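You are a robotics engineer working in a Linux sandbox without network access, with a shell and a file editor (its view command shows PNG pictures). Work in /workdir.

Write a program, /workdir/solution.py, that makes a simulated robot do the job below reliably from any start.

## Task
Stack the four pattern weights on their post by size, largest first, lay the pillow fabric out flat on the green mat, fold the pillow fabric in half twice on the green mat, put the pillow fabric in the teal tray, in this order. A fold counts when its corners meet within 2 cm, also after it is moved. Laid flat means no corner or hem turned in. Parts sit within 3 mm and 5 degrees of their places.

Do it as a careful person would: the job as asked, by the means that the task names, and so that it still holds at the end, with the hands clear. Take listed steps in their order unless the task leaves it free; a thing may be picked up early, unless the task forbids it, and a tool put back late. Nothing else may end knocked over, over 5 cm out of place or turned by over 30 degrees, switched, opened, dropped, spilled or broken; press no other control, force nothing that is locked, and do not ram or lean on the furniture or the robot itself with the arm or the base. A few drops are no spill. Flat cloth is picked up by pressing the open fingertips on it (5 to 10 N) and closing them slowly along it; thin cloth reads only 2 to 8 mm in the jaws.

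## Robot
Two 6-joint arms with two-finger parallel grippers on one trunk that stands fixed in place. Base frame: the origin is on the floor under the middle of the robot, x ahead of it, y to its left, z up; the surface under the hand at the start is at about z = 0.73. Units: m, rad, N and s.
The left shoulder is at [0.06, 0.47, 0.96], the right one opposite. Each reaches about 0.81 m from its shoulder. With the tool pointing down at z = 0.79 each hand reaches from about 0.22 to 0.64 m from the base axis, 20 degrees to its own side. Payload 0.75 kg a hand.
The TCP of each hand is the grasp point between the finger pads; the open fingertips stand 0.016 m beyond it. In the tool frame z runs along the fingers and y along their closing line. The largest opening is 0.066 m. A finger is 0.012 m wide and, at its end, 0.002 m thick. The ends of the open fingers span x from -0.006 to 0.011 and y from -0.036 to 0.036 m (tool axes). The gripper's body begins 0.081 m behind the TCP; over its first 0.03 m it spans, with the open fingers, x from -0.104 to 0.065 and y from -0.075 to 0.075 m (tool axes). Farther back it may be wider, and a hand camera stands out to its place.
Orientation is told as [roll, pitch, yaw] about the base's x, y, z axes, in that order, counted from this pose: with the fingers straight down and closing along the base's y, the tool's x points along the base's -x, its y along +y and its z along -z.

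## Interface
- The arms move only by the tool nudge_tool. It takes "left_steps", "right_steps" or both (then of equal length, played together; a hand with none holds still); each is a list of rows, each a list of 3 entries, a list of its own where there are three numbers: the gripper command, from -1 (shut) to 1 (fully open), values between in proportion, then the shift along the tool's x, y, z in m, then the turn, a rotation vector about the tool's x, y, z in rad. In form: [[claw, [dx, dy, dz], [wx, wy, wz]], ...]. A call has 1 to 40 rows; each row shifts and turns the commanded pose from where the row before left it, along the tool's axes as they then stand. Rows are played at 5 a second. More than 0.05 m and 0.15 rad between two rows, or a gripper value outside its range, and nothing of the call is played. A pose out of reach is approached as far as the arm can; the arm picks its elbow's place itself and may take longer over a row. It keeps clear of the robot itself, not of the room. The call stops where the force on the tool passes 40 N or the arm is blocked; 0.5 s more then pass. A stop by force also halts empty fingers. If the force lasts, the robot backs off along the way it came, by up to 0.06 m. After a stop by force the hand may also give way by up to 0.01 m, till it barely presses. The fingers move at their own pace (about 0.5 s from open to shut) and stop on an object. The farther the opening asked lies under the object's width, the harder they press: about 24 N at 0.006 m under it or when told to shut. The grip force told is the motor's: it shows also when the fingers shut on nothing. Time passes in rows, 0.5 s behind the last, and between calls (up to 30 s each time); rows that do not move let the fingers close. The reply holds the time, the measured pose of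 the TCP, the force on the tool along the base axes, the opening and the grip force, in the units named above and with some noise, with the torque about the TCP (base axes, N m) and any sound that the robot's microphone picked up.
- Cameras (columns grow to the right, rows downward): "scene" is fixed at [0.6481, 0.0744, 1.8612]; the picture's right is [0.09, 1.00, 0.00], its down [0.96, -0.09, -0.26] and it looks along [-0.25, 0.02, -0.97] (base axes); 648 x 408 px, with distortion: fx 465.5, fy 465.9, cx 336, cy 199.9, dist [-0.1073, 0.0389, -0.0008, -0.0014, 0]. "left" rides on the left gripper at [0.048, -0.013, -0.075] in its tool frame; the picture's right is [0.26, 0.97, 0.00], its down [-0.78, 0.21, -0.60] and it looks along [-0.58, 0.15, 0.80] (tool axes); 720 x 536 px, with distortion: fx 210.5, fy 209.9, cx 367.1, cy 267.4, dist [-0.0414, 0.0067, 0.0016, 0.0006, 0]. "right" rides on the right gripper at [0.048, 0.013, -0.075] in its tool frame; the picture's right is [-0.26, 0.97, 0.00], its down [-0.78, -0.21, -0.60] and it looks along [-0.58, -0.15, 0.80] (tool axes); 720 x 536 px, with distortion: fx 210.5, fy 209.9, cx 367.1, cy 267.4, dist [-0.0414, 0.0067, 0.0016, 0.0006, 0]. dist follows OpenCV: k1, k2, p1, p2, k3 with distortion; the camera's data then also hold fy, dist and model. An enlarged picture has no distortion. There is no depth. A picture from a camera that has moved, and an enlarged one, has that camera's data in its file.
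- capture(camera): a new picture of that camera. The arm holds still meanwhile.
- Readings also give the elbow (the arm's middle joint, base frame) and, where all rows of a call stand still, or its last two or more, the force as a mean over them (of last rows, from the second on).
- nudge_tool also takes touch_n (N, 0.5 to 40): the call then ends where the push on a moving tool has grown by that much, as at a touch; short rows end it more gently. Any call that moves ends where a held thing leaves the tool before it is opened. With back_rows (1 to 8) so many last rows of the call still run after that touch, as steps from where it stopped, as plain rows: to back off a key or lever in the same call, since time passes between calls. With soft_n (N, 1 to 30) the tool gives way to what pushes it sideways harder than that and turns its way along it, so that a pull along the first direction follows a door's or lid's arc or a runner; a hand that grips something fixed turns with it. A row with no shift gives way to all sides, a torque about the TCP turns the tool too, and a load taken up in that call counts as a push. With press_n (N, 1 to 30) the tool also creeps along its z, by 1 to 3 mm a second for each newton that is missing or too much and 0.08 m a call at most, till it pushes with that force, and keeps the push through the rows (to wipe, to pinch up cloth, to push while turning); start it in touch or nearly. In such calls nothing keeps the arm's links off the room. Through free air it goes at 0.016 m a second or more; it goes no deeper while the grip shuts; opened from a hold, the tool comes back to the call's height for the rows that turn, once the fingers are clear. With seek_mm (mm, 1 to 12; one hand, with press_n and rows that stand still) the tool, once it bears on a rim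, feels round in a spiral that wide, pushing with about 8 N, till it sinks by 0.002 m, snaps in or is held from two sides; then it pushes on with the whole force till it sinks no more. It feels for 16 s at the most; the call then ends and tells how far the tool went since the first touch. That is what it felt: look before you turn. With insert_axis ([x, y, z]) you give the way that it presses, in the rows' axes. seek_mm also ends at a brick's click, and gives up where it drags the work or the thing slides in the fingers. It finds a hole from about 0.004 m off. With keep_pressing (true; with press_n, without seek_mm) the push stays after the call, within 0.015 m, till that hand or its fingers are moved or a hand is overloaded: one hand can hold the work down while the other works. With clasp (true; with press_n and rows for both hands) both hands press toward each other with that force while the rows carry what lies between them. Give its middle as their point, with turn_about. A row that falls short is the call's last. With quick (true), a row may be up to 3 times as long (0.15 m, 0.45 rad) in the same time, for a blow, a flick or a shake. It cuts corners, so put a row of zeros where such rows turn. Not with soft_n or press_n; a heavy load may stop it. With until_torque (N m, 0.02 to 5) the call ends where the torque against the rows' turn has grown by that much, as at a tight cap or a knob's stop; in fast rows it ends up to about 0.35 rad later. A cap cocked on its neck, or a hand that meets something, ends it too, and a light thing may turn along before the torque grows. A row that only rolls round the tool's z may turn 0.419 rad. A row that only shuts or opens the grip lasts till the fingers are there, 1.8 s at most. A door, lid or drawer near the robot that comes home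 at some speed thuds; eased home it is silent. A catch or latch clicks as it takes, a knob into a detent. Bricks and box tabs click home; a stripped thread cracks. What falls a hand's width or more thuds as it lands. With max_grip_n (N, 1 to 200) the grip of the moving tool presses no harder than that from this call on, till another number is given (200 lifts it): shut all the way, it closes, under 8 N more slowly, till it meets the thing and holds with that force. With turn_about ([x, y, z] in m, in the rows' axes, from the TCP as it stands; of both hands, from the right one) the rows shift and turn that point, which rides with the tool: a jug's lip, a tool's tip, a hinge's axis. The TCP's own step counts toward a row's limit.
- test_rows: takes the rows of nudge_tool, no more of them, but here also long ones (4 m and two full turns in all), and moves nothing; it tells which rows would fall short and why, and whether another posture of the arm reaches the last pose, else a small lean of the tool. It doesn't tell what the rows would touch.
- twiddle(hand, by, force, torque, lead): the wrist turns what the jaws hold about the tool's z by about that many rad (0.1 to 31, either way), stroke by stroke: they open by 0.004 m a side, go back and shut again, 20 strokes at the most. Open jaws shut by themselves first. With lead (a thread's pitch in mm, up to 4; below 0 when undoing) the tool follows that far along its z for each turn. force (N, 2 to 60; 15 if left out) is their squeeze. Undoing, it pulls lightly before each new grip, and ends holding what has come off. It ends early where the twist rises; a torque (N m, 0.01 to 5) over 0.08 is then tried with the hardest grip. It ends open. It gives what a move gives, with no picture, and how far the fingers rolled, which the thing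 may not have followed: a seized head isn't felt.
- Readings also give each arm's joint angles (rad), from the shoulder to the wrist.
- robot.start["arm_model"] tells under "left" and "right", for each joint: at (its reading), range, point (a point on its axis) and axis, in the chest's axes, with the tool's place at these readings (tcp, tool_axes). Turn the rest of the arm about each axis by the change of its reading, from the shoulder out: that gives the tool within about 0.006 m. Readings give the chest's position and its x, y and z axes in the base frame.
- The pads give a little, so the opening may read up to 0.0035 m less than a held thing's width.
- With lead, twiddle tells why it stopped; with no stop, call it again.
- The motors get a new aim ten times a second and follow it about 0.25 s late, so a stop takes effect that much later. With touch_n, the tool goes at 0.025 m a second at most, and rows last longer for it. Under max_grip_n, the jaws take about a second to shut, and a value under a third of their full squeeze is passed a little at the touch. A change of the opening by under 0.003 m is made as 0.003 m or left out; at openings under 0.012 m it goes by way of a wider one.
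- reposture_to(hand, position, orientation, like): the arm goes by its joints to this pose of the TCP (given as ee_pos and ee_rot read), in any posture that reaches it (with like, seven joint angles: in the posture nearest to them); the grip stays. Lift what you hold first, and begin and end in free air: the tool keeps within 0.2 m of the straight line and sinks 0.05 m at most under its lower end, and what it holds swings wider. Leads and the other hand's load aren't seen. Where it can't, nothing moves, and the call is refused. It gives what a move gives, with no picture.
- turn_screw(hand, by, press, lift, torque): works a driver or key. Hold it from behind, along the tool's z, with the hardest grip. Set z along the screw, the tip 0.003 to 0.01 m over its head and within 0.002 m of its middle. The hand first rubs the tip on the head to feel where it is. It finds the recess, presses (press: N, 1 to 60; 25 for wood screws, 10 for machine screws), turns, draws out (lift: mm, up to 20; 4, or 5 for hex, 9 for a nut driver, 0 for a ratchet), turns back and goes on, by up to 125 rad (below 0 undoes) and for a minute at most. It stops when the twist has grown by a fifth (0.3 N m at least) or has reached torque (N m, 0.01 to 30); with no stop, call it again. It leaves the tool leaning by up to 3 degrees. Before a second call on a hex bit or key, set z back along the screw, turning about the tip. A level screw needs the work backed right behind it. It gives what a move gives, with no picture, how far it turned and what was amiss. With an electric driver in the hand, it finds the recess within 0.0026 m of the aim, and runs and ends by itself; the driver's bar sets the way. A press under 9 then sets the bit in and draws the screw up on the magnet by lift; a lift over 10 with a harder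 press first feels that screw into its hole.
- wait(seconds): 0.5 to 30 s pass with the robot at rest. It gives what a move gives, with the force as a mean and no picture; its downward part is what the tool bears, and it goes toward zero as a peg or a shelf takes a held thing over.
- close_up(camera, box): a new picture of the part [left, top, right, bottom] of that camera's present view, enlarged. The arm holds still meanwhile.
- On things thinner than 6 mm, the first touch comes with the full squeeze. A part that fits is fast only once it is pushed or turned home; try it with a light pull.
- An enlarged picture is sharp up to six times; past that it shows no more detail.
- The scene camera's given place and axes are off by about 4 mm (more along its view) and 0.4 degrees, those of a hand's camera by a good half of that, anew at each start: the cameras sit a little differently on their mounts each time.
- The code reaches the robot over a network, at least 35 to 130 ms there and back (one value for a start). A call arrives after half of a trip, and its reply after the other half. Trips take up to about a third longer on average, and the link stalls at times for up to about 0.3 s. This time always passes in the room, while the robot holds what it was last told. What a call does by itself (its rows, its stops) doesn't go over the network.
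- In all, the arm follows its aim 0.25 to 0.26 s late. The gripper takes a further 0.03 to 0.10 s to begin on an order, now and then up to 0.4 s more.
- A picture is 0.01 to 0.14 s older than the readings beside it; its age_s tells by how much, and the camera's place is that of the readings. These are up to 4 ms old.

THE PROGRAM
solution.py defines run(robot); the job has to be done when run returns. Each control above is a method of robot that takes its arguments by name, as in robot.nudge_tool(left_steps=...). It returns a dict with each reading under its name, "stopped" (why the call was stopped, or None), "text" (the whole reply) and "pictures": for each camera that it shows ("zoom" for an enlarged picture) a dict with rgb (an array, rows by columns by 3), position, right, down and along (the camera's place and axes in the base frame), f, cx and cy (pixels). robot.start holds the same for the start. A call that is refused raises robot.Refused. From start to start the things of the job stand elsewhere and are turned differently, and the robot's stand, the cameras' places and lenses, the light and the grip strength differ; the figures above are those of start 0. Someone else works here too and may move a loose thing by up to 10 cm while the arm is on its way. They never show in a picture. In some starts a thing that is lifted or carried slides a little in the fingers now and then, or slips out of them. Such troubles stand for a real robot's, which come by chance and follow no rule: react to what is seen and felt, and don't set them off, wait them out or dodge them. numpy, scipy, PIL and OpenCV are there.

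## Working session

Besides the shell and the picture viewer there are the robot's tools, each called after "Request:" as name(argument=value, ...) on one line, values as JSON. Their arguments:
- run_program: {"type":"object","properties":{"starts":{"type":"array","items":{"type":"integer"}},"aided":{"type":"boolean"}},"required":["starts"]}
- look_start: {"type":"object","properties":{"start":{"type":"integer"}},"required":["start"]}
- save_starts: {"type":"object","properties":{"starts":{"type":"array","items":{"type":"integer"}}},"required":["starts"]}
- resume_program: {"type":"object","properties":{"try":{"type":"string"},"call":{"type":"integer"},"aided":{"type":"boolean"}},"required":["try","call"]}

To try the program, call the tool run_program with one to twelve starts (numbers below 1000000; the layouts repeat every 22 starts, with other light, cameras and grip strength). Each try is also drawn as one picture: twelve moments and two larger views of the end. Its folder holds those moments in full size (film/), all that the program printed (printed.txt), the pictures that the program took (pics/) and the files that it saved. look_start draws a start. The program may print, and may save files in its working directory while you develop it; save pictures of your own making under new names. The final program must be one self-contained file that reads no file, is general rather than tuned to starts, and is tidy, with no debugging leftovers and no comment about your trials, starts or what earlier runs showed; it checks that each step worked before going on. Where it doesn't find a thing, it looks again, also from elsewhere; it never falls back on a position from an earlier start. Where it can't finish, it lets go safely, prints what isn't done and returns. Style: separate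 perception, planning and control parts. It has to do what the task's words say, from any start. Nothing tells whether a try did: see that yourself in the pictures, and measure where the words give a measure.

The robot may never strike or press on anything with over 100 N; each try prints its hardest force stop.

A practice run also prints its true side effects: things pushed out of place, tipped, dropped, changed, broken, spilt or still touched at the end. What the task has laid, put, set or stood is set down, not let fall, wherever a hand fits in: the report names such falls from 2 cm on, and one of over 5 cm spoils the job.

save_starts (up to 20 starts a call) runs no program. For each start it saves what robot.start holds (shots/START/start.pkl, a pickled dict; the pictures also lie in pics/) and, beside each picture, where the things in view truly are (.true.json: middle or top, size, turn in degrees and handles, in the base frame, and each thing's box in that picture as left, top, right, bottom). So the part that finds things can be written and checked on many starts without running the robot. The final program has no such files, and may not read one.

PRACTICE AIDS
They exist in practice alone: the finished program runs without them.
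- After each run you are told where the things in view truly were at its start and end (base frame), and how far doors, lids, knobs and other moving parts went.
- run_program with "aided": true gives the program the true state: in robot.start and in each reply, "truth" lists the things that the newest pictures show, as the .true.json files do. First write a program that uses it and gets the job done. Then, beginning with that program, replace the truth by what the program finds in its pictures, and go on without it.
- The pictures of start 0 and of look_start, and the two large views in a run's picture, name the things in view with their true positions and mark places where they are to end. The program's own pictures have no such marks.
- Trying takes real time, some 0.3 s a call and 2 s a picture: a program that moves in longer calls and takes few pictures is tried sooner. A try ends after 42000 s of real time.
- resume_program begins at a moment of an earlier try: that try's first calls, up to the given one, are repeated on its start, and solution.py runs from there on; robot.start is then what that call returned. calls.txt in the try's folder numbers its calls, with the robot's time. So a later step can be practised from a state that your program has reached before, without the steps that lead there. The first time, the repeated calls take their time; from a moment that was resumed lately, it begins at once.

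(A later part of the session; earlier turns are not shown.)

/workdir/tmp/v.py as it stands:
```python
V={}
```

```bash
cd /workdir && cat src/75_fabric.py src/55_hands.py
```

```text
def look_at_fabric(rig, table):
    """The fabric's silhouette, from an enlarged picture of wherever it lies."""
    for _ in range(3):
        extent = fabric_extent(rig.scene_view())
        if extent is not None:
            top = TopView(rig.scene_view(above(extent.grown(0.05).corners)), extent.middle,
                          length(extent.size) / 2 + 0.05, 0.001, table.floor_at(extent.middle) + 0.003)
            for patch in fabric_patches(top):
                fab(); log('   seen', round(top.area(patch), 4), Silhouette(top, patch).box)  #dev
                return Silhouette(top, patch)
    raise Mishap("the fabric is not to be seen")


def look_afresh(rig, table):
    """Take the hands out of the way and see how everything stands; tells the fabric's silhouette."""
    park(rig)
    survey(rig, table)
    return look_at_fabric(rig, table)


def take_tip(rig, table, hand, tip, bite, later):
    """Pinch a tip of the fabric after a close look at it; its middle line is to run in another direction later.

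    Tells the grip."""
    arm, swing = rig.arms[hand], wrapped(bearing(later) - bearing(tip.inward))
    pose, cost = plan_bite(arm, table, tip, bite, swing)
    if cost > 10:
        raise Mishap("a tip of the fabric is out of reach")
    if not travel(rig, {hand: pose}, bite.opening):
        raise Mishap("a hand was stopped on its way")
    if table.vessel_at(tip.place) == "basket":
        return gather(rig, hand, pose)
    tip = tip_near(rig.hand_view(hand), tip)
    closer, cost = plan_bite(arm, table, tip, bite, swing)
    log('closer', (1000 * (closer.point - pose.point)).round(), round(cost, 2))  #dev
    return grip_on(tip, pinch(rig, hand, closer if cost < 10 else pose))


def span_of(rig):
    return float(length(rig.goal("left").point - rig.goal("right").point))


def hang_from(rig, hand, place):
    """Lift the fabric clear of everything by one hand, and bring it over a place."""
    arm, start = rig.arms[hand], rig.goal(hand)
    rig.move({hand: [reaching(arm, np.maximum(start.point, above(start.point, 0.15)), facing_of(start)),
                     reaching(arm, above(arm.within(start.point, 0.58), 0.56)),
                     reaching(arm, above(arm.within(place, 0.7), 0.55))]}, speed=0.24, rest=2)


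def set_down(rig, table):
    """Lay whatever fabric the hands hold on the mat, and let go of it."""
    hands = [hand for hand in HANDS if rig.jaws[hand] <= FABRIC_GRIP]
    if len(hands) == 2:
        stations = [held_across(table.mat, -0.05, np.clip(span_of(rig), 0.22, 0.34), height) for height in (0.2, 0.02)]
        rig.move(plan_carry(rig.arms, table, {hand: facing_of(rig.goal(hand)) for hand in HANDS}, stations))
    elif hands:
        hand, = hands
        park(rig, [OTHER[hand]])
        hang_from(rig, hand, np.array([0.42, -0.15 * SIDE[hand]]))
        stations = [above(rig.goal(hand).point, 0.42)]
        stations += [above(table.mat.place((-0.05, SIDE[hand] * way)), height) for way, height in ((0.1, 0.1), (0.12, 0.02))]
        rig.move({hand: [reaching(rig.arms[hand], point) for point in stations]})
    if hands:
        let_go(rig, hands, 0.05)


def hold_out(rig, table, spot, grips, way, stations):
    """Carry the held edge of the fabric through stations, as it is to be laid down going ahead (1) or back (-1)."""
    ahead, across = spot.axes.T
    facings = {hand: heading(bearing(-way * ahead - SIDE[hand] * across) + grips[hand].skew) for hand in HANDS}
    carry(rig, table, facings, [held_across(spot, *station) for station in stations], 0.15, rest=2)
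    fab()  #dev


def sight_hanging_tip(rig, hand, twist):
    """Turn the hanging fabric, bring its lowest tip to the height of a level hand, and find it; None if it is gone."""
    arm, holder = rig.arms[hand], rig.arms[OTHER[hand]]
    top = rig.goal(OTHER[hand]).point
    region = Rectangle(top[:2], np.full(2, 0.22), bearing(arm.outward(top)))
    rig.move({hand: side_pose(arm, above(top, 0.28), 0.2)}, jaws={hand: FULL_OPENING})
    tip = hanging_tip([rig.hand_view(hand)], region._replace(size=region.size * [0, 1]), (0.01, 0.42))
    if tip is None:
        return None
    rise = min(TABLE_Z + 0.15 - tip.point[2], TABLE_Z + 0.63 - top[2])
    height = tip.point[2] + rise - TABLE_Z
    facing = heading(bearing(holder.outward(top)) + twist)
    rig.move({OTHER[hand]: reaching(holder, top + rise * UP, facing)}, rest=2)
    views = []
    for aside in (-0.13, 0.22, 0.03):
        rig.move({hand: side_pose(arm, above(top, height + 0.05), 0.15, SIDE[hand] * aside)}, rest=1)
        views.append(rig.hand_view(hand, np.concatenate([above(region.grown(-0.03).corners, height + way)
                                                         for way in (-0.05, 0.04)])))
    return hanging_tip(views, region, (max(height - 0.06, 0.08), height + 0.05))


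def take_hanging_corner(rig, hand):
    """Take the lowest corner of the fabric that hangs from the other hand, once it is turned edgeways
    to the jaws. Tells the way from grip to grip."""
    arm, holder, twist = rig.arms[hand], OTHER[hand], 0.0
    clear = side_pose(arm, above(rig.goal(holder).point, 0.28), 0.2)
    rig.swing(hand, clear)
    for tolerance in (0.55, 0.65, 0.9, 1.6, 1.6, 1.6):
        tip = sight_hanging_tip(rig, hand, twist)
        log('NOTE tip', tip_error(rig, hand, tip and tip.point))  #dev
        if tip is None:
            twist = wrapped(2 * (twist + 0.7)) / 2
            continue
        askew = wrapped(2 * (tip.plane - bearing(arm.outward(tip.point)))) / 2
        log('NOTE', round(np.degrees(askew)))  #dev
        twist = wrapped(2 * (twist - askew)) / 2 if abs(twist - askew) > 2.2 else twist - askew
        if abs(askew) > tolerance:
            continue
        grip = tip.point + HANGING_GRIP.offset[0] * UP
        rig.move({hand: [side_pose(arm, grip, back) for back in (0.09, 0.03)]})
        rig.hand_view(hand)  #dev
        rig.steer(hand, side_pose(arm, grip, -0.016))
        rig.set_jaws({hand: AIR_GRIP}, rows=3)
        log('PINCHED', hand, rig.opening(hand))  #dev
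        if rig.opening(hand) > AIR_GRIP + 0.0003:
            chord, grip = span_of(rig), grip + 0.05 * UP
            aslant = grip + (chord - 0.04) * unit([0, SIDE[holder], 1])
            rig.move({hand: side_pose(arm, grip), holder: reaching(rig.arms[holder], aslant, facing_of(rig.goal(holder)))})
            rig.swing(hand, side_pose(arm, grip + 0.02 * UP, lean=0.4))
            return chord
        rig.set_jaws({hand: FULL_OPENING})
        rig.move({hand: side_pose(arm, grip, 0.12)})
    rig.swing(hand, side_pose(arm, clear.point, lean=0.3))
    raise Mishap("no corner of the fabric hangs free")


def trail_next_corner(rig, table, spot, keepers, chord):
    """Trail the fabric away from the robot, and let go with a hand that can then take a better corner.

    Tells that hand and the corner, or None for a hidden one."""
    hand, span = OTHER[keepers[0]], np.clip(chord - 0.012, 0.24, 0.44)
    grips = {keepers[0]: HANGING_GRIP, hand: Grip(None, bearing(facing_of(rig.goal(hand))) + SIDE[hand] * np.pi / 2)}
    lane = Rectangle(np.array([0.3, spot.middle[1] / 2]), None, 0.0)
    hold_out(rig, table, lane, grips, 0, [(0.12, span - 0.01, 0.4), (0.0, span, 0.4)])
    hold_out(rig, table, lane, grips, 0, [(0.0, span, 0.37), (0.31, span, 0.09)])
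    keeper, corner = next_corner(rig.arms, table, look_at_fabric(rig, table), {hand: rig.goal(hand).point for hand in HANDS}, keepers)
    log('NOTE', round(1000 * chord), held_corners(rig), keeper[0], corner and which_corner(corner))  #dev
    hand = OTHER[keeper]
    carry(rig, table, {hand: facing_of(rig.goal(hand))}, [{hand: above(rig.goal(hand).point, 0.04)}])
    let_go(rig, [hand], 0.04)
    park(rig, [hand])
    return hand, corner


def shed(rig, table, spot, hand):
    """Stand the held hem on end under the hand that has just taken it, so that a flap that lay over it slides off."""
    carry(rig, table, {side: facing_of(rig.goal(side)) for side in HANDS},
          [{side: above(rig.goal(side).point, 0.14) for side in HANDS},
           {side: above(spot.place((-0.02, SIDE[side] * 0.06)), 0.55 if side == hand else 0.23) for side in HANDS}], rest=3)
    fab()  #dev


def unfurl(rig, table, spot, hand):
    """Open out the fabric that a hand holds by any point. The other hand takes the corner that hangs lowest,
    and one of them then takes the next corner. Till that gives them a long hem, they go on by turns."""
    grips = {}
    for _ in range(4):
        if Spy.t > KEEP.get('limit', 1e9): raise StepFailed('time')  #dev
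        hang_from(rig, hand, np.array([0.44, 0.03 * SIDE[hand]]))
        chord, grips[OTHER[hand]] = take_hanging_corner(rig, OTHER[hand]), HANGING_GRIP
        on_diagonal = hand in grips and chord > FABRIC_SIZE[1]
        keepers = [OTHER[hand], hand] if on_diagonal else [OTHER[hand]]
        hand, corner = trail_next_corner(rig, table, spot, keepers, chord)
        if corner is None:
            hand = OTHER[hand]
            continue
        grips[hand] = take_tip(rig, table, hand, corner, hem_bite(hand, -1), np.array([1.0, -SIDE[hand]]))
        shed(rig, table, spot, hand)
        seen = lay_out(rig, table, spot, grips, -1, HEM_SPAN + 0.015)
        if seen.is_spread():
            return
        if seen.depth(rig.goal(hand).point) < -0.09:
            hand = OTHER[hand]
        let_go(rig, [OTHER[hand]], 0.04)
        park(rig, [OTHER[hand]])
    raise Mishap("the fabric shows no long hem")


def trail_out(rig, table, spot, grips, way, stations):
    """Hang the fabric up by the long hem in the hands and lower it through stations."""
    carry(rig, table, {hand: facing_of(rig.goal(hand)) for hand in HANDS},
          [{hand: np.maximum(rig.goal(hand).point, above(rig.goal(hand).point, 0.14)) for hand in HANDS}])
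    hold_out(rig, table, spot, grips, way, [(0.0, stations[0][1] - 0.005, 0.38), stations[0]])
    hold_out(rig, table, spot, grips, way, stations[1:])


def lay_out(rig, table, spot, grips, way, span=HEM_SPAN):
    """Lay the fabric on its spot by the long hem in the hands, going ahead (1) or back (-1), and let go
    if it has spread. Tells its silhouette before that."""
    trail_out(rig, table, spot, grips, way, [(way * (0.14 - short), span, height) for short, height in landing(0.3, 0.024)])
    seen = look_at_fabric(rig, table)
    log('NOTE dis', round(1000 * seen.disorder(-way)), *map(which_corner, seen.hem(-way).values()))  #dev
    if seen.is_spread():
        unpinch(rig, table, grips, hem_corners(*spot.corners[list(Silhouette.HEMS[way])], way))
    return seen


def take_hem(rig, table, spot, seen, way):
    """Take the far (1) or the near (-1) hem by both its ends; tells the grips."""
    ahead, across = spot.axes.T
    grips = {}
    for hand, corner in seen.hem(way).items():
        grips[hand] = take_tip(rig, table, hand, corner, hem_bite(hand, way), -way * ahead - SIDE[hand] * across)
        if len(grips) == 1:
            rig.move({hand: shifted(rig.goal(hand), -0.03 * SIDE[hand] * across)})
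    log('grips', grips)  #dev
    return grips


def smooth(rig, table, seen):
    """Stretch slack lines and rub turned-in corners open, each once at most; tells the fabric's silhouette."""
    done = []
    while seen.is_spread():
        gaps(); log('NOTE', ''.join('xo'[int(o)] for o in seen.open_corners()), round(1000 * seen.deepest_dent()), round(1000 * table.mat.depth(seen.rim).min()))  #dev
        opened = seen.open_corners()
        slack = [line for line in (*seen.HEMS.values(), *seen.DIAGONALS)
                 if line not in done and seen.shortfall(line) > 0.012 and opened[list(line)].all()]
        tucked = [index for index in range(4) if index not in done and not opened[index]]
        if seen.worst_shortfall() > 0.04 or opened.sum() < 2:
            break
        if tucked:
            done.append(tucked[0])
            plan = plan_rub(rig.arms, table, seen, tucked[0])
            log('NOTE rub', tucked[0], plan is not None)  #dev
            if plan:
                rub(rig, *plan)
        elif slack and opened.all():
            done.append(max(slack, key=seen.shortfall))
            log('NOTE stretch', *done[-1])  #dev
            stroke(rig, table, plan_stretch(seen, done[-1]))
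        else:
            break
        seen = look_afresh(rig, table)
    return seen


def spread_out(rig, table, tried):
    """Get the fabric to lie flat on the mat, from whatever state it is in; tells its silhouette."""
    ways = []
    for _ in range(8):
        seen, spot = smooth(rig, table, look_afresh(rig, table)), plan_spot(table)
        if table.mat.depth(seen.rim).min() > -0.003 and seen.is_flat() and plan_crease_grips(rig.arms, table, seen):
            return seen
        if Spy.t > KEEP.get('limit', 1e9): raise StepFailed('time')  #dev
        way = plan_relay(rig.arms, table, seen, ways)
        if way:
            log('NOTE relay', way)  #dev
            ways.append(way)
            if not lay_out(rig, table, spot, take_hem(rig, table, spot, seen, way), way).is_spread():
                raise Mishap("a corner has slipped out")
        else:
            hand, tip = plan_heap_grip(rig.arms, table, seen, tried)
            ways.clear()
            tried.append(tip.place)
            take_tip(rig, table, hand, tip, HEAP_BITE, tip.inward)
            unfurl(rig, table, spot, hand)
    raise Mishap("the fabric does not lie flat")


def travel(rig, poses, opening=None, rest=0):
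    """Go over everything on the table to above the given poses."""
    paths = {}
    for hand, pose in poses.items():
        paths[hand] = [end if end.point[2] > TABLE_Z + TRAVEL_HEIGHT else Pose(above(end.point, TRAVEL_HEIGHT), end.axes)
                       for end in (rig.goal(hand), pose)]
    return rig.move(paths, speed=0.23, jaws=None if opening is None else dict.fromkeys(poses, opening), rest=rest)


def lead(rig, paths, **options):
    """Move hands that have the fabric; a stop on the way is a mishap."""
    if not rig.move(paths, **options):
        raise Mishap("a hand was stopped on its way")


def carry(rig, table, facings, stations, speed=0.2, rest=0):
    """Lead the hands that hold the fabric through stations."""
    lead(rig, plan_carry(rig.arms, table, facings, stations), speed=speed, rest=rest)


def press_down(rig, poses, push=PINCH_PUSH):
    """Set the fingertips of one or both hands down with a push; False if they are stopped on the way."""
    if max(rig.goal(hand).point[2] - pose.point[2] for hand, pose in poses.items()) > 0.025:
        rig.move({hand: raised(pose, 0.012) for hand, pose in poses.items()})
    touches = {hand: shifted(pose, rig.miss(hand)[:2]) for hand, pose in poses.items()}
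    for again in range(4):
        aims = {hand: [touch, rig.arms[hand].pressing(touch, rig.aim[hand], push)][bool(again):] for hand, touch in touches.items()}
        if not rig.move(aims, speed=0.06):
            return False
        where(rig, *aims)  #dev
        errors = {hand: rig.tip(hand).point[2] - touch.point[2] for hand, touch in touches.items()}
        touches = {hand: raised(touches[hand], error) for hand, error in errors.items() if abs(error) > 0.0015}
        if not touches:
            break
    return True


def sweep(rig, ends, opening):
    """Draw fingertips that bear on the fabric along the table to their ends."""
    for _ in range(2):
        rig.move({hand: shifted(rig.goal(hand), end - rig.tip(hand).point[:2]) for hand, end in ends.items()},
                 speed=0.04, jaws=dict.fromkeys(ends, opening))
        where(rig)  #dev
    [rig.hand_view(h) for h in ends if KEEP.get('peek')]  #dev


def close_along(rig, hands, shift, opening):
    """Open or shut the jaws slowly, while the hands go along the table by some shift; False if they are stopped."""
    return rig.move({hand: [shifted(rig.goal(hand), share * shift) for share in np.linspace(0, 1, 9)[1:]] for hand in hands},
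                    jaws=dict.fromkeys(hands, opening))


def lift_off(rig, hands):
    rig.move({hand: Pose(rig.tip(hand).point + 0.07 * UP, rig.goal(hand).axes) for hand in hands}, speed=0.15)


def gather(rig, hand, pose):
    """Take hold of the uppermost fold of a heap: a bunch of folds would tangle in the jaws."""
    for height in np.arange(0.031, 0.0, -0.008):
        rig.set_jaws({hand: HEAP_BITE.opening})
        rig.move({hand: raised(pose, height)}, speed=0.12)
        where(rig, hand); rig.hand_view(hand)  #dev
        rig.set_jaws({hand: AIR_GRIP}, rows=4)
        log('PINCHED', hand, rig.opening(hand))  #dev
        if rig.opening(hand) > 0.005:
            let_go(rig, [hand], 0.02)
            raise Mishap("the jaws have caught more than a fold")
        if rig.opening(hand) > 0.0015:
            break
    rig.move({hand: raised(pose, height + 0.03)}, speed=0.1)
    rig.hand_view(hand)  #dev


def pinch(rig, hand, pose):
    """Gather a pleat of the uppermost layer between the fingertips; tells where they were set down."""
    press_down(rig, {hand: pose})
    grip = rig.tip(hand)
    rig.set_jaws({hand: FABRIC_GRIP})
    rig.move({hand: raised(pose, 0.035)}, speed=0.1)
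    log('PINCHED', hand, rig.opening(hand)); rig.hand_view(hand)  #dev
    return grip


def let_go(rig, hands, opening):
    """Open the jaws and draw the fingers straight up."""
    rig.set_jaws(dict.fromkeys(hands, opening))
    lift_off(rig, hands)


def unpinch(rig, table, grips, corners):
    """Set the held corners of a hem down in their places.

    The hands come down toward each other, so that the loose ends trail out behind them and are not
    turned under. The opening fingers then draw the pleats out flat."""
    across = unit(corners["left"].place - corners["right"].place)
    ends = {hand: plan_release(rig.arms[hand], table, grips[hand], corners[hand]) for hand in HANDS}
    rig.move({hand: raised(shifted(end, -0.008 * SIDE[hand] * across), 0.02) for hand, end in ends.items()}, speed=0.12)
    pleats = {hand: end for hand, end in ends.items() if grips[hand] is not HANGING_GRIP}
    press_down(rig, {hand: shifted(end, -0.034 * SIDE[hand] * across) for hand, end in pleats.items()})
    for hand, end in pleats.items():
        sweep(rig, {hand: end.point[:2] + 0.003 * SIDE[hand] * across}, PLEAT_WIDTH)
    lift_off(rig, pleats)
    for hand in set(ends) - set(pleats):
        rig.move({hand: raised(ends[hand], 0.004)}, speed=0.1)
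        let_go(rig, [hand], FULL_OPENING)


def unscoop(rig, hands, outward, opening):
    """Let go of a crease by drawing the outer fingers away, so that it falls outward."""
    poses = {hand: rig.goal(hand) for hand in hands}
    rig.move({hand: Pose(point + np.copysign(opening / 2, axes[:2, 1] @ outward) * axes[:, 1], axes)
              for hand, (point, axes) in poses.items()}, 0.04, dict.fromkeys(hands, opening))
    lift_off(rig, hands)


def swivel(rig, paths, opening):
    """Turn folded fabric on the mat under the fingertips."""
    starts = {hand: path[0] for hand, path in paths.items()}
    if not (travel(rig, starts, opening) and press_down(rig, starts, 7.5)):
        raise Mishap("a hand was stopped on its way")
    rig.move({hand: [Pose(pose.point + rig.goal(hand).point - path[0].point, pose.axes) for pose in path[1:]]
              for hand, path in paths.items()}, speed=0.06)
    where(rig)  #dev
    lift_off(rig, paths)
    rig.move({hand: shifted(rig.goal(hand), -0.08 * rig.arms[hand].outward(path[-1].point)) for hand, path in paths.items()})


def rub(rig, hand, shift, starts, push=1.5):
    """Hold the fabric down with one hand, and let the other one's fingertips slide lightly over it."""
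    if travel(rig, starts, STROKING_JAWS):
        press_down(rig, {OTHER[hand]: starts[OTHER[hand]]}, 11.0)
        press_down(rig, {hand: starts[hand]}, push)
        rig.move({hand: shifted(rig.goal(hand), shift)}, speed=0.04)
        lift_off(rig, HANDS)


def stroke(rig, table, strokes, push=PINCH_PUSH):
    """Shift the fabric under the fingertips of one or both hands; a stroke tells a place and a shift."""
    plans = {hand: plan_stroke(rig.arms[hand], table, *path) for hand, path in strokes.items()}
    poses = {hand: pose for hand, (pose, _) in plans.items()}
    if max(cost for _, cost in plans.values()) < 10 and travel(rig, poses, STROKING_JAWS):
        press_down(rig, poses, push)
        sweep(rig, {hand: rig.tip(hand).point[:2] + shift for hand, (_, shift) in strokes.items()}, STROKING_JAWS)
        lift_off(rig, strokes)
```

```bash
cd /workdir && cat tmp/gapfit.py; cat e38.py; cat v.sh
```

```text
import sys; sys.path.insert(0,'/workdir')
from ld import *
import core; core.log=lambda *a:0
from multiprocessing import Pool
D=pickle.load(open('/workdir/tmp/gap.pkl','rb'))
def load(d):
    V=[]
    for x in d['views']:
        v=View.__new__(View); v.__dict__.update(x); v.rgb=cv2.imdecode(x['rgb'],1); v.pose=Pose(*x['pose']); V.append(v)
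    return V,LooseCorner(*d['corner']),d['fig']
def fit(views,corner,figure,knots=(19,25,41,47),starts=1,curls=np.arange(-0.5,1.3,0.25),parts=((14,36),(60,36)),twist=False,reg=0,e=2):
    def surface(along,across,yaw,height,sag,curl,flap=0):
        slopes=np.interp(np.arange(60),knots,[curl,sag,sag,0.0])[:,None]+flap*np.interp(np.arange(60),knots[:2],[1,0])[:,None]*np.interp(np.arange(36),[0,24],[1,0])
        short,up=(np.cumsum(part[::-1],0)[::-1] for part in (1-np.cos(slopes),np.sin(slopes)))
        grid=np.mgrid[:60,:36]+np.array([along+short,across+0*short])
        return above(corner.place+millimetres(grid)@corner.axes@turn(yaw*UP)[:2,:2])+0.001*(height+up[...,None])*UP
    def misfit(shape):
        shown=[print_of(view.sample(surface(*shape))) for view in views]
        return -np.mean([np.corrcoef(seen[e:i,e:j].ravel(),figure[e:i,e:j].ravel())[0,1] for seen,(i,j) in product(shown,parts)])+(reg*shape[6]**2 if len(shape)>6 else 0)
    if print_place(views[0],corner,figure,45,125)[0]<0.6: return None,0
    flat=print_place(views[0],corner,figure,26,76)[1:]
    firsts=sorted((flat+rest+(0,)*twist for rest in product((4,8,12,16),(-0.4,-0.1,0.2),curls)),key=misfit)[:starts]
    fits=[minimize(misfit,np.array(f),method='Nelder-Mead',options=dict(initial_simplex=np.vstack([f,f+np.diag([1.5,1.5,0.04,2,0.15,0.15]+[0.2]*twist)]),xatol=0.01)) for f in firsts]
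    b=min(fits,key=lambda f:f.fun); return surface(*b.x)[0,0],-b.fun
VAR=eval(sys.argv[1]) if len(sys.argv)>1 else []
def one(d):
    V,c,f=load(d); out=[]
    for kw in VAR:
        U,s=fit(V,c,f,**kw); out.append([np.nan]*4 if U is None else [*(1000*c.axes@(U-d['C'][0])[:2]),1000*(U-d['C'][0])[2],s])
    return out
if __name__=='__main__':
    E=np.array(Pool(2).map(one,D)); np.save('tmp/gapfit.npy',E)
    for k,kw in enumerate(VAR):
        e=E[:,k]; ok=(e[:,3]>0.8)&(length(e[:,:3])<30); print(kw,ok.sum(),'mean',e[ok].mean(0).round(2),'sd',e[ok].std(0).round(2),'>6:',(length(e[ok,:3])>6).sum(),'wild',((e[:,3]>0.8)&~ok).sum())
def main(robot):
    rig=Rig(robot); table=Table(calibrate(rig)); KEEP.update(limit=V.get('limit',300),again=V.get('again',0),seed=V.get('seed',0)); CHOICES.update(V.get('choices',{})); P.update(V.get('P',{}))
    try:
        if V.get('weights'):
            stack_weights(rig,table); Q=np.array(Spy.truth['weight post']['centre'])
            log('NOTE W',[ss(1000*(np.array(Spy.truth[n+' pattern weight']['centre'])-[*Q[:2],0.73])) for n in ('large','medium','small','tiny')])
        put_fabric_away(rig,table,[]); log('NOTE DONE',round(Spy.t))
    except StepFailed as e: log('NOTE FAILED',e)
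#!/bin/bash
# v.sh experiment 'variant' run:call...
e=$1; echo "V=$2" > tmp/v.py; shift; shift; ./mk.py $e,tmp/v.py "$@"
```

```bash
cd /workdir && cat src/50_rig.py; cat ed.py; cat mk.py; ls; cat dev*.py 2>/dev/null | head -150
```

```text
# ========================================================================= control

class Rig:
    """The robot, moved by true fingertip poses and seen through calibrated cameras."""

    ROWS_A_SECOND = 5
    ROWS_A_CALL = 40
    # Friction leaves each joint about this far behind its command (rad), and weight this far beyond.
    LAG = np.array([0.003, 0.010, 0.008, 0.002, 0.003, 0.004])
    DROOP = np.array([0.0, 0.010, 0.008, 0.0, 0.0, 0.0])

    def __init__(self, robot):
        self.robot = robot
        self.reading = start = robot.start
        chest = Pose(np.array(start["chest position"]), np.array(start["chest axes"]).T)
        self.arms = {hand: ArmModel(start["arm_model"][hand], chest) for hand in HANDS}
        self.gains = {name: colour_gains(View(start["pictures"][name])) for name in ("scene", *HANDS)}
        self.cameras = {name: View(start["pictures"][name], gains) for name, gains in self.gains.items()}
        self.scene = self.cameras["scene"]
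        self.command = {hand: self.read_pose(hand) for hand in HANDS}
        self.aim = {hand: self.angles(hand) for hand in HANDS}
        self.lead = {hand: np.zeros(6) for hand in HANDS}
        self.jaws = {hand: FULL_OPENING for hand in HANDS}
        self.adrift = set(HANDS)
        for hand, arm in self.arms.items():
            tool, camera = self.read_pose(hand), self.cameras[hand].pose
            arm.mount = Pose((camera.point - tool.point) @ tool.axes - FINGERTIP, tool.axes.T @ camera.axes)

    # ---- readings

    def read_pose(self, hand):
        axes = Rotation.from_euler("xyz", self.reading[hand + "_ee_rot"]).as_matrix() @ TOOL_DOWN
        return Pose(np.array(self.reading[hand + "_ee_pos"]), axes)

    def angles(self, hand):
        """The joint angles, refined by the pose reading, which has more digits."""
        arm = self.arms[hand]
        told = np.array(self.reading[hand + "_joint angles"])[arm.JOINTS]
        refined, miss = arm.solve(self.read_pose(hand), told, arm.read_pose, ease=0.0, bent=False)
        return refined if miss < 3e-4 else told

    def tip(self, hand):
        return self.arms[hand].tip_pose(self.angles(hand))

    def goal(self, hand):
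        """The fingertip pose last asked for."""
        return self.arms[hand].tip_pose(self.aim[hand])

    def miss(self, hand):
        return np.clip(self.goal(hand).point - self.tip(hand).point, -0.006, 0.006)

    def opening(self, hand):
        return self.reading[hand + "_opening"]

    def holds(self, hand):
        return self.jaws[hand] < self.opening(hand) - 0.0012

    def push(self, hand):
        """How hard the hand bears down."""
        return self.reading[hand + "_wrist_force"][2]

    # ---- cameras

    def view(self, camera, around):
        """A camera's whole picture, or an enlarged one of the part around some points."""
        if around is None:
            picture = self.robot.capture(camera=camera)["pictures"][camera]
        else:
            picture = self.robot.close_up(camera=camera, box=self.cameras[camera].box_around(around))["pictures"]["zoom"]
        view = View(picture, self.gains[camera])
        view.pose = self.cameras[camera].pose
        return view

    def hand_view(self, hand, around=None):
        self.cameras[hand].pose = self.arms[hand].camera_pose(self.angles(hand))
        return self.view(hand, around)

    def scene_view(self, around=None):
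        return self.view("scene", around)

    # ---- motion

    def move(self, paths, speed=0.2, jaws=None, rest=0, **options):
        """Lead the fingertips of one or both hands through poses, in step; False if stopped on the way."""
        arms = [self.arms[hand] for hand in paths]
        rows = [np.array([self.aim[hand] for hand in paths])]
        for goals in zip(*([path] if isinstance(path, Pose) else path for path in paths.values())):
            rows.extend(plan_leg(arms, rows[-1], goals, speed / self.ROWS_A_SECOND))
        return self.follow(dict(zip(paths, np.swapaxes(rows[1:] + rows[-1:] * rest, 0, 1))), jaws, **options)

    def steer(self, hand, pose, speed=0.06):
        """Move to a pose, aiming past it by as much as the hand has missed its last goal."""
        return self.move({hand: Pose(pose.point + self.miss(hand), pose.axes)}, speed)

    def set_jaws(self, jaws, rows=1, rest=0, **options):
        """Open or shut the jaws, evenly over some rows, with the arms still."""
        return self.play({hand: [self.command[hand]] * (rows + rest) for hand in jaws}, jaws, rows, **options)

    def follow(self, tracks, jaws=None, **options):
        """Play joint tracks, commanding each joint ahead of its aim by what friction holds it back."""
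        for hand in sorted(self.adrift.intersection(tracks)):
            if self.goal(hand).point[2] > TABLE_Z + 0.025:
                self.anchor(hand, self.aim[hand])
        commands = {hand: [] for hand in tracks}
        for hand, track in tracks.items():
            for angles in track:
                self.lead[hand] = np.clip(self.lead[hand] + 3 * (angles - self.aim[hand]), -self.LAG, self.LAG)
                self.aim[hand] = angles
                commands[hand].append(self.arms[hand].read_pose(angles + self.lead[hand] - self.DROOP))
        return self.play(commands, jaws or {}, **options)

    def swing(self, hand, pose):
        """Go to a pose in free air by the joints: rows cannot lead the wrist through its straight posture."""
        if not self.anchor(hand, self.arms[hand].solve(pose, self.aim[hand] * [1, 1, 1, 0, 1, 0], bent=False)[0]):
            raise Mishap("an arm cannot take its posture")

    def anchor(self, hand, angles):
        """Set an arm's command outright. Rows are relative to it, and it is unknown at first and after a stop."""
        pose = self.arms[hand].read_pose(angles - self.DROOP)
        orientation = Rotation.from_matrix(pose.axes @ TOOL_DOWN).as_euler("xyz")
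        try:
            self.reading = self.robot.reposture_to(hand=hand, position=pose.point.tolist(),
                                                   orientation=orientation.tolist(),
                                                   like=np.insert(angles, 2, 0.0).tolist())
        except self.robot.Refused:
            log('NOTE REFUSED', traceback.format_exc()[-200:].strip().splitlines()[-1])  #dev
            return False
        self.command[hand], self.aim[hand] = pose, angles
        self.adrift.discard(hand)
        return True

    def play(self, commands, jaws, jaw_rows=None, **options):
        """Go through commanded TCP poses; False if stopped by force or by the end of the reach.

        Soft things that settle in the jaws also end a call, so the rest is then played on."""
        total = len(next(iter(commands.values())))
        widths = {hand: np.interp(np.arange(total) + 1, [0, jaw_rows or total],
                                  [self.jaws[hand], jaws.get(hand, self.jaws[hand])]) for hand in commands}
        self.jaws.update(jaws)
        done = 0
        while done < total:
            rows, origins = self.rows_for(commands, widths, done)
            self.reading = self.robot.nudge_tool(**rows, **options)
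            if not self.reading["stopped"] and "out of reach" not in self.reading["text"]:
                done = origins[-1] + 1
                continue
            log('STOP', self.reading["stopped"])  #dev
            self.adrift.update(HANDS)
            settled = re.search(r"row (\d+).*left the tool", self.reading["text"])
            for hand in commands if settled else HANDS:
                self.command[hand] = self.arms[hand].read_pose(self.angles(hand) - self.DROOP)
            if not settled:
                for hand in HANDS:
                    self.aim[hand], self.lead[hand] = self.angles(hand), np.zeros(6)
                return False
            done = origins[min(int(settled[1]), len(origins)) - 1]
        return True

    def rows_for(self, commands, widths, first):
        """The rows of one call, from a given pose on, and the pose that each row leads toward."""
        rows, origins = {hand + "_steps": [] for hand in commands}, []
        for index in range(first, len(next(iter(commands.values())))):
            legs = {hand: (self.command[hand], poses[index]) for hand, poses in commands.items()}
            parts = 1 + int(max(max(length(end.point - begin.point) / 0.0495,
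                                    length(turn_vector(begin.axes.T @ end.axes)) / 0.149)
                                for begin, end in legs.values()))
            if len(origins) + parts > self.ROWS_A_CALL:
                break
            origins += [index] * parts
            for (hand, leg), part in product(legs.items(), range(1, parts + 1)):
                last, pose = self.command[hand], blend(*leg, part / parts)
                rows[hand + "_steps"].append([float(np.clip(2 * widths[hand][index] / FULL_OPENING - 1, -1, 1)),
                                              ((pose.point - last.point) @ last.axes).round(7).tolist(),
                                              turn_vector(last.axes.T @ pose.axes).round(7).tolist()])
                self.command[hand] = pose
        return rows, origins


def sub(path,*pairs):
    path='/workdir/'+path; s=open(path).read()
    for a,b in zip(pairs[::2],pairs[1::2]):
        assert s.count(a)==1,(path,s.count(a),a); s=s.replace(a,b)
    open(path,'w').write(s)
def redef(path,name,new=''):
    """replace a top-level def/class (or a method, when name starts with 4 spaces)"""
    import re
    path='/workdir/'+path; s=open(path).read(); ind=name[:len(name)-len(name.lstrip())]; name=name.strip()
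    m=re.search(rf'^{ind}(def|class) {name}\b.*?(?=^ {{0,{len(ind)}}}\S|\Z)',s,re.S|re.M); assert m,name
    new=new.strip('\n'); tail=m.group(0)[len(m.group(0).rstrip('\n')):]
    open(path,'w').write(s[:m.start()]+(new+tail if new else '')+s[m.end():])
#!/usr/bin/env python3
"""mk.py [experiment.py [run call]] : build solution.py"""
import sys, glob, pickle, base64, zlib, re
src=''.join(open(f).read() for f in sorted(glob.glob('/workdir/src/*.py')))
open('/workdir/core.py','w').write(src+'\ndef log(*a): pass\ndef off_truth(*a): pass\ndef top_error(*a): pass\n')
if len(sys.argv)==1:
    out=''.join(l for l in src.splitlines(True) if not l.rstrip().endswith('#dev')).rstrip()+'\n'
else:
    out=src.replace('def run(robot)','def real_run(robot)')+open('/workdir/dev.py').read()+''.join(open(f).read() for f in sys.argv[1].split(','))
    if len(sys.argv)>2:
        D=[]
        for arg in sys.argv[2:]:
            r,n=arg.split(':'); d=pickle.load(open(f'/workdir/runs/{r}/state.pkl','rb')); n=int(n)
            d['state']=d.pop('states')[n]; d['n']=n; d['name']=r; D.append(d)
        out+='\nSTATE=%r\n'%base64.b64encode(zlib.compress(pickle.dumps(D)))
open('/workdir/solution.py','w').write(out); compile(out,'solution.py','exec')
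cam.py
core.py
cors.py
dev.py
e1.py
e10.py
e11.py
e12.py
e13.py
e14.py
e15.py
e16.py
e17.py
e18.py
e19.py
e2.py
e20.py
e21.py
e22.py
e23.py
e24.py
e25.py
e26.py
e27.py
e28.py
e29.py
e3.py
e30.py
e31.py
e32.py
e33.py
e34.py
e35.py
e36.py
e37.py
e38.py
e39.py
e4.py
e40.py
e41.py
e42.py
e43.py
e44.py
e45.py
e46.py
e47.py
e48.py
e49.py
e5.py
e50.py
e51.py
e52.py
e53.py
e54.py
e55.py
e56.py
e57.py
e58.py
e59.py
e6.py
e60.py
e61.py
e62.py
e63.py
e64.py
e65.py
e66.py
e67.py
e68.py
e69.py
e7.py
e70.py
e71.py
e72.py
e73.py
e74.py
e75.py
e76.py
e8.py
e80.py
e9.py
ed.py
fig.py
fitm.py
kin.py
ld.py
mk.py
mont.py
pick.py
pics
reg.py
runs
shots
solution.py
src
start0
summ.py
tmp
tops.py
v.sh
xb.py
xf.py
xlib.py


# ---------------------------------------------------------------- development hooks
import pickle, time, base64, zlib, traceback
np.set_printoptions(precision=4, suppress=True, linewidth=220)
_LOG = open('log.txt', 'w'); _VIEWS = []; _T0 = time.time()
def log(*a): print(f'[{Spy.n} {Spy.t:.0f}s {time.time()-_T0:.0f}r]', *a, file=_LOG, flush=True)
class Spy:
    n = 0; t = 0.; truth = {}; rig = None; states = {}
    def __init__(s, robot): s._r = robot; s.start = robot.start; s.Refused = robot.Refused; Spy.truth = {t['name']: t for t in robot.start.get('truth', [])}
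    def __getattr__(s, name):
        def call(**kw):
            Spy.n += 1
            r = getattr(s._r, name)(**kw); Spy.t = r.get('t', Spy.t)
            Spy.truth.update({t['name']: t for t in r.get('truth', [])})
            extra = [l for l in r['text'].split('\n') if not l.startswith(('t:', 'left_', 'right_', 'chest', 'left joints', 'right joints', 'taken', 'stops so far')) and 'of its own' not in l]
            if extra: log('   >>', name, extra)
            if Spy.rig is not None:
                d = {k: v for k, v in Spy.rig.__dict__.items() if k in ('command', 'aim', 'lead', 'jaws', 'reading', 'adrift')}
                if 't' in r: d['reading'] = r
                d['reading'] = {k: v for k, v in d['reading'].items() if k not in ('pictures', 'truth', 'text', 'arm_model')}
                d['command'] = {h: tuple(p) for h, p in d['command'].items()}
                Spy.states[Spy.n] = pickle.dumps(d)
            return r
        return call
def _spy_view(name):
    plain = getattr(Rig, name)
    def f(self, *a, **k):
        v = plain(self, *a, **k)
        _VIEWS.append(dict(n=Spy.n, kind=name, hand=a[0] if a and isinstance(a[0], str) else None, pose=tuple(v.pose), focal=v.focal, centre=v.centre, distortion=v.distortion,
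                           png=cv2.imencode('.jpg', v.rgb, [cv2.IMWRITE_JPEG_QUALITY, 96, cv2.IMWRITE_JPEG_SAMPLING_FACTOR, cv2.IMWRITE_JPEG_SAMPLING_FACTOR_444])[1], tips={h: tuple(self.tip(h)) for h in HANDS}, opening={h: self.opening(h) for h in HANDS}, truth=dict(Spy.truth)))
        return v
    setattr(Rig, name, f)
_spy_view('hand_view'); _spy_view('scene_view')
_plain_init = Rig.__init__
def _init(self, robot): _plain_init(self, robot); Spy.rig = self
Rig.__init__ = _init
def where(rig, *hands):
    for h in hands or HANDS:
        t, g = rig.tip(h), rig.goal(h)
        log('  ', h, t.point, 'err', (1000 * (t.point - g.point)).round(1), np.degrees(turn_vector(t.axes @ g.axes.T)).round(1), 'F', rig.reading[h + '_wrist_force'], 'o', rig.opening(h), 'q', rig.angles(h).round(2))
def fab():
    f = Spy.truth.get('pillow fabric')
    if f: log('   fabric', f['own_corners'], 'open', f['lies_open'], 'top', f['top_z'], {k: v for k, v in f.items() if k not in ('name', 'corners', 'own_corners', 'lies_open', 'top_z', 'centre')}); return np.array(f['own_corners'])
def off_truth(name, p):
    name = {0.058: 'large', 0.05: 'medium', 0.042: 'small', 0.034: 'tiny'}[name] + ' pattern weight' if not isinstance(name, str) else {'basket': 'remnant basket', 'weight tray': 'pattern weight tray'}.get(name, name)
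    if name in Spy.truth and 'off' in KEEP: return 'off', (1000 * (p - KEEP['off'][:2] - Spy.truth[name]['centre'][:2])).round(1).tolist(), Spy.truth[name]['centre'][2]
KEEP = {}
def restore(robot):
    D = pickle.loads(zlib.decompress(base64.b64decode(STATE)))
    key = lambda r: np.r_[r['t'], r['left_ee_pos'], r['right_ee_pos']]
    d = min(D, key=lambda d: np.abs(key(pickle.loads(d['state'])['reading']) - key(robot.start)).sum()); Spy.which = D.index(d) if 0 else [x is d for x in D].index(True)
    log('resumed', d['name'], d['n'], key(pickle.loads(d['state'])['reading']) - key(robot.start))
    real = robot.start; robot.start = d['start']
    for p in robot.start['pictures'].values(): p['rgb'] = np.zeros(p['rgb'], np.uint8)
    rig = Rig(robot); rig.__dict__.update(pickle.loads(d['state'])); rig.command = {h: Pose(*p) for h, p in rig.command.items()}
    for h in HANDS: rig.arms[h].errors = d['errors'][h]
    rig.gains = d.get('gains', rig.gains)
    rig.scene.pose = Pose(*d['scene']); Spy.n = d['n']; KEEP.update(d['keep'])
    return rig, Rectangle(*KEEP['mat'])
def run(robot):
    spy = Spy(robot)
    try: main(spy)
    except BaseException: log(traceback.format_exc()); print(traceback.format_exc()[-600:])
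    rig = Spy.rig; st = dict(spy.start); st['pictures'] = {c: {**p, 'rgb': p['rgb'].shape} for c, p in st['pictures'].items()}
    pickle.dump(dict(start=st, states=Spy.states, errors={h: rig.arms[h].errors for h in HANDS}, scene=tuple(rig.scene.pose), gains=rig.gains, keep=KEEP), open('state.pkl', 'wb'))
    pickle.dump(_VIEWS, open('views.pkl', 'wb')); log('end')
FOCALS=[465,328,323,335,377,316,358,452,301,287,336,358,420,373,321,294,409,330,454,510,494,323]
def variant(rig, starts):
    return int(np.argmin([abs(FOCALS[s] + 0.5 - rig.scene.focal[0]) for s in starts]))
def true_obstacles():
    out = []; off = KEEP['off'][:2]
    for name, size, h in (('teal tray', None, 0.04), ('remnant basket', None, 0.06), ('pattern weight tray', None, 0.012), ('weight post', 0.088, 0.012), ('weight post', 0.05, 0.084)):
        t = Spy.truth.get(name)
        if t: out.append(Obstacle(Rectangle.around(Rectangle(np.array(t['centre'][:2]) + off, np.array([size, size] if size else t['size'][:2]), 0 if size else np.radians(t['yaw'])).corners), h))
        else: log('no truth of', name)
    return out
def gaps():
    if not Spy.truth: return
    C = np.array(Spy.truth['pillow fabric']['own_corners']); D = 1000 * length(C[:, None] - C[None]); log('   GAPS', [int(D[a, b]) for a, b in ((0, 1), (1, 2), (2, 3), (3, 0), (0, 2), (1, 3))])

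def held_corners(rig):
    if not Spy.truth: return ''
    C=np.array(Spy.truth['pillow fabric']['own_corners'])+KEEP['off']
    return ' '.join(f"{h[0]}{np.argmin(d)}:{1000*d.min():.0f}" for h in HANDS for d in [length(C-rig.tip(h).point)])
def tip_error(rig,h,tip):
    if not Spy.truth: return tip
    C=np.array(Spy.truth['pillow fabric']['own_corners'])+KEEP['off']; k=np.argmin(C[:,2]); top=rig.tip(OTHER[h]).point
    return str((1000*(top[2]-C[:,2])).round().astype(int).tolist()).replace(' ','')+('None' if tip is None else str((1000*(tip-C[k])@turn(bearing(rig.arms[h].outward(top))*UP)).round().astype(int).tolist()).replace(' ',''))
def which_corner(tip):
    if not Spy.truth: return ''
    d=length(TC()-tip.place); return f'c{np.argmin(d)}:{1000*d.min():.0f}'
def TC(): return np.array(Spy.truth['pillow fabric']['own_corners'])[:,:2]+KEEP['off'][:2]
def cg(tag=''):
    if not Spy.truth: return
    C=np.array(Spy.truth['pillow fabric']['own_corners']); C=1000*(C-[0,0,.73]); D=length(C[:,None]-C[None])
    if D.max()>200: out=pairs()
    else: out=[int(D.max())]+(C-[*C[:,:2].mean(0),0]).round().astype(int).tolist()
    log('NOTE',tag+str(out).replace(' ',''))
def mark():
    if Spy.truth: C=np.array(Spy.truth['pillow fabric']['own_corners']); k=sorted(np.argsort(C[:,2])[:2],key=lambda i:C[i,1]); KEEP['mark']=(k,C[k,:2])
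def moved():
    if Spy.truth: k,B=KEEP['mark']; log('NOTE mv'+str((1000*(np.array(Spy.truth['pillow fabric']['own_corners'])[k,:2]-B)).round().astype(int).tolist()).replace(' ',''))
def top_error(place):
    if not Spy.truth: return ''
    C=np.array(Spy.truth['pillow fabric']['own_corners'])+KEEP['off']; k=np.argmax(C[:,2]-(length(C[:,:2]-place)>0.06))
    return str((1000*(place-C[k,:2])).round().astype(int).tolist()).replace(' ','')
def resumed(robot):
    rig,mat=restore(robot); table=Table(mat); view=rig.scene_view()
    for name,t in (('teal tray','teal tray'),('basket','remnant basket'),('weight tray','pattern weight tray')):
        table.see_vessel(view,name,np.array(Spy.truth[t]['centre'][:2]) if t in Spy.truth else np.array([.65,.33]),0.1)
    survey(rig,table); return rig,table
def polar(tag):
    f=Spy.truth['pillow fabric']; C=1000*np.array(f['own_corners']); m=C[:,:2].mean(0); r=unit(m-1000*np.array(f['centre'][:2]))
    P=(C[:,:2]-m)@np.array([r,leftward(r)]).T; s=lambda v:str(v.round().astype(int).tolist()).replace(' ','')
    log('NOTE',tag,int(length(C[:,None]-C[None]).max()),'r'+s(P[:,0]),'t'+s(P[:,1]),'z'+s(C[:,2]-730))
def modes(tag):
    if not Spy.truth: return
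    f=Spy.truth['pillow fabric']; C=1000*np.array(f['own_corners']); m=C[:,:2].mean(0); r=unit(m-1000*np.array(f['centre'][:2]))
    P=(C[:,:2]-m)@np.array([r,leftward(r)*KEEP.get('tsign',1)]).T; s=lambda v:str(v.round().astype(int).tolist()).replace(' ','')
    M=np.array([[1,-1,-1,1],[-1,-1,1,1],[1,-1,1,-1]])/2   # half c0c3 - c1c2, inner - outer, skew
    log('NOTE',tag,int(length(C[:,None]-C[None]).max()),'r'+s(M@P[:,0])+'t'+s(M@P[:,1])+'z%d'%(C[:,2].max()-730))
def TC3(): return 1000*np.array(Spy.truth['pillow fabric']['own_corners'])
def ss(v): return str(np.round(v).astype(int).tolist()).replace(' ','')
def pairs(): C=TC3(); return ss(C[0]-C[1])+ss(C[3]-C[2])
P=dict(b1=0.002,t1=0.,bl=0.002,br=0.002,inset=0.025,lean=0.5,swing=0)
CHOICES={}
def draw(rig):
    rng=KEEP.setdefault('rng',np.random.default_rng(int(rig.scene.focal[0]*100)+KEEP.get('seed',0)))
    for k,v in CHOICES.items(): P[k]=v[rng.integers(len(v))]
    log('NOTE P',' '.join(f'{k}={P[k]}' for k in CHOICES))
def swing_test(rig,fold):
    g={h:rig.goal(h) for h in HANDS}
    if P['swing'] and fold is FIRST_FOLD and g['left'].point[2]>0.85:
        cg('pre'); rig.move({h:[raised(shifted(g[h],[d,0]),0.02) for d in [0,-0.092]*4] for h in HANDS},speed=0.24,rest=4); rig.move(g,speed=0.1,rest=3)
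def true_slant():
    if not Spy.truth: return ''
    d=TC()[1]-TC()[3]; return np.sign(d[0]*d[1])
def halves():
    C=TC3(); j=int(np.argsort(length(C-C[0]))[1]); KEEP['H']=np.array([1 if i in (0,j) else -1 for i in range(4)]); KEEP['L']=np.array([1 if i in (0,4-j) else -1 for i in range(4)])
    KEEP['L']*=1 if KEEP['L']@C[:,2]>0 else -1
def md(tag,r):
    """modes along r (from the crease to the ends) and t (from the first crease to the hems): half, outer-inner, skew"""
    C=TC3(); r=unit(np.array(r,float)); t=leftward(r); t=t*np.sign(t@(C[:,:2].mean(0)-1000*np.array(Spy.truth['pillow fabric']['centre'][:2])))
    H=KEEP['H']*(1 if KEEP['H']@C[:,2]>0 else -1); M=np.array([H,KEEP['L'],[1,-1,1,-1]])/2
    log('NOTE',tag,int(length(C[:,None]-C[None]).max()),'r'+ss(M@C[:,:2]@r)+'t'+ss(M@C[:,:2]@t)+'z'+ss(C[:,2]-730))
def two(tag):
    if not Spy.truth: return
    C=TC3(); j=np.argsort(length(C-C[0]))[1]; k,l=[i for i in (1,2,3) if i!=j]; log('NOTE',tag,f'0-{j}'+ss(C[0]-C[j])+f'{k}-{l}'+ss(C[k]-C[l]))
```

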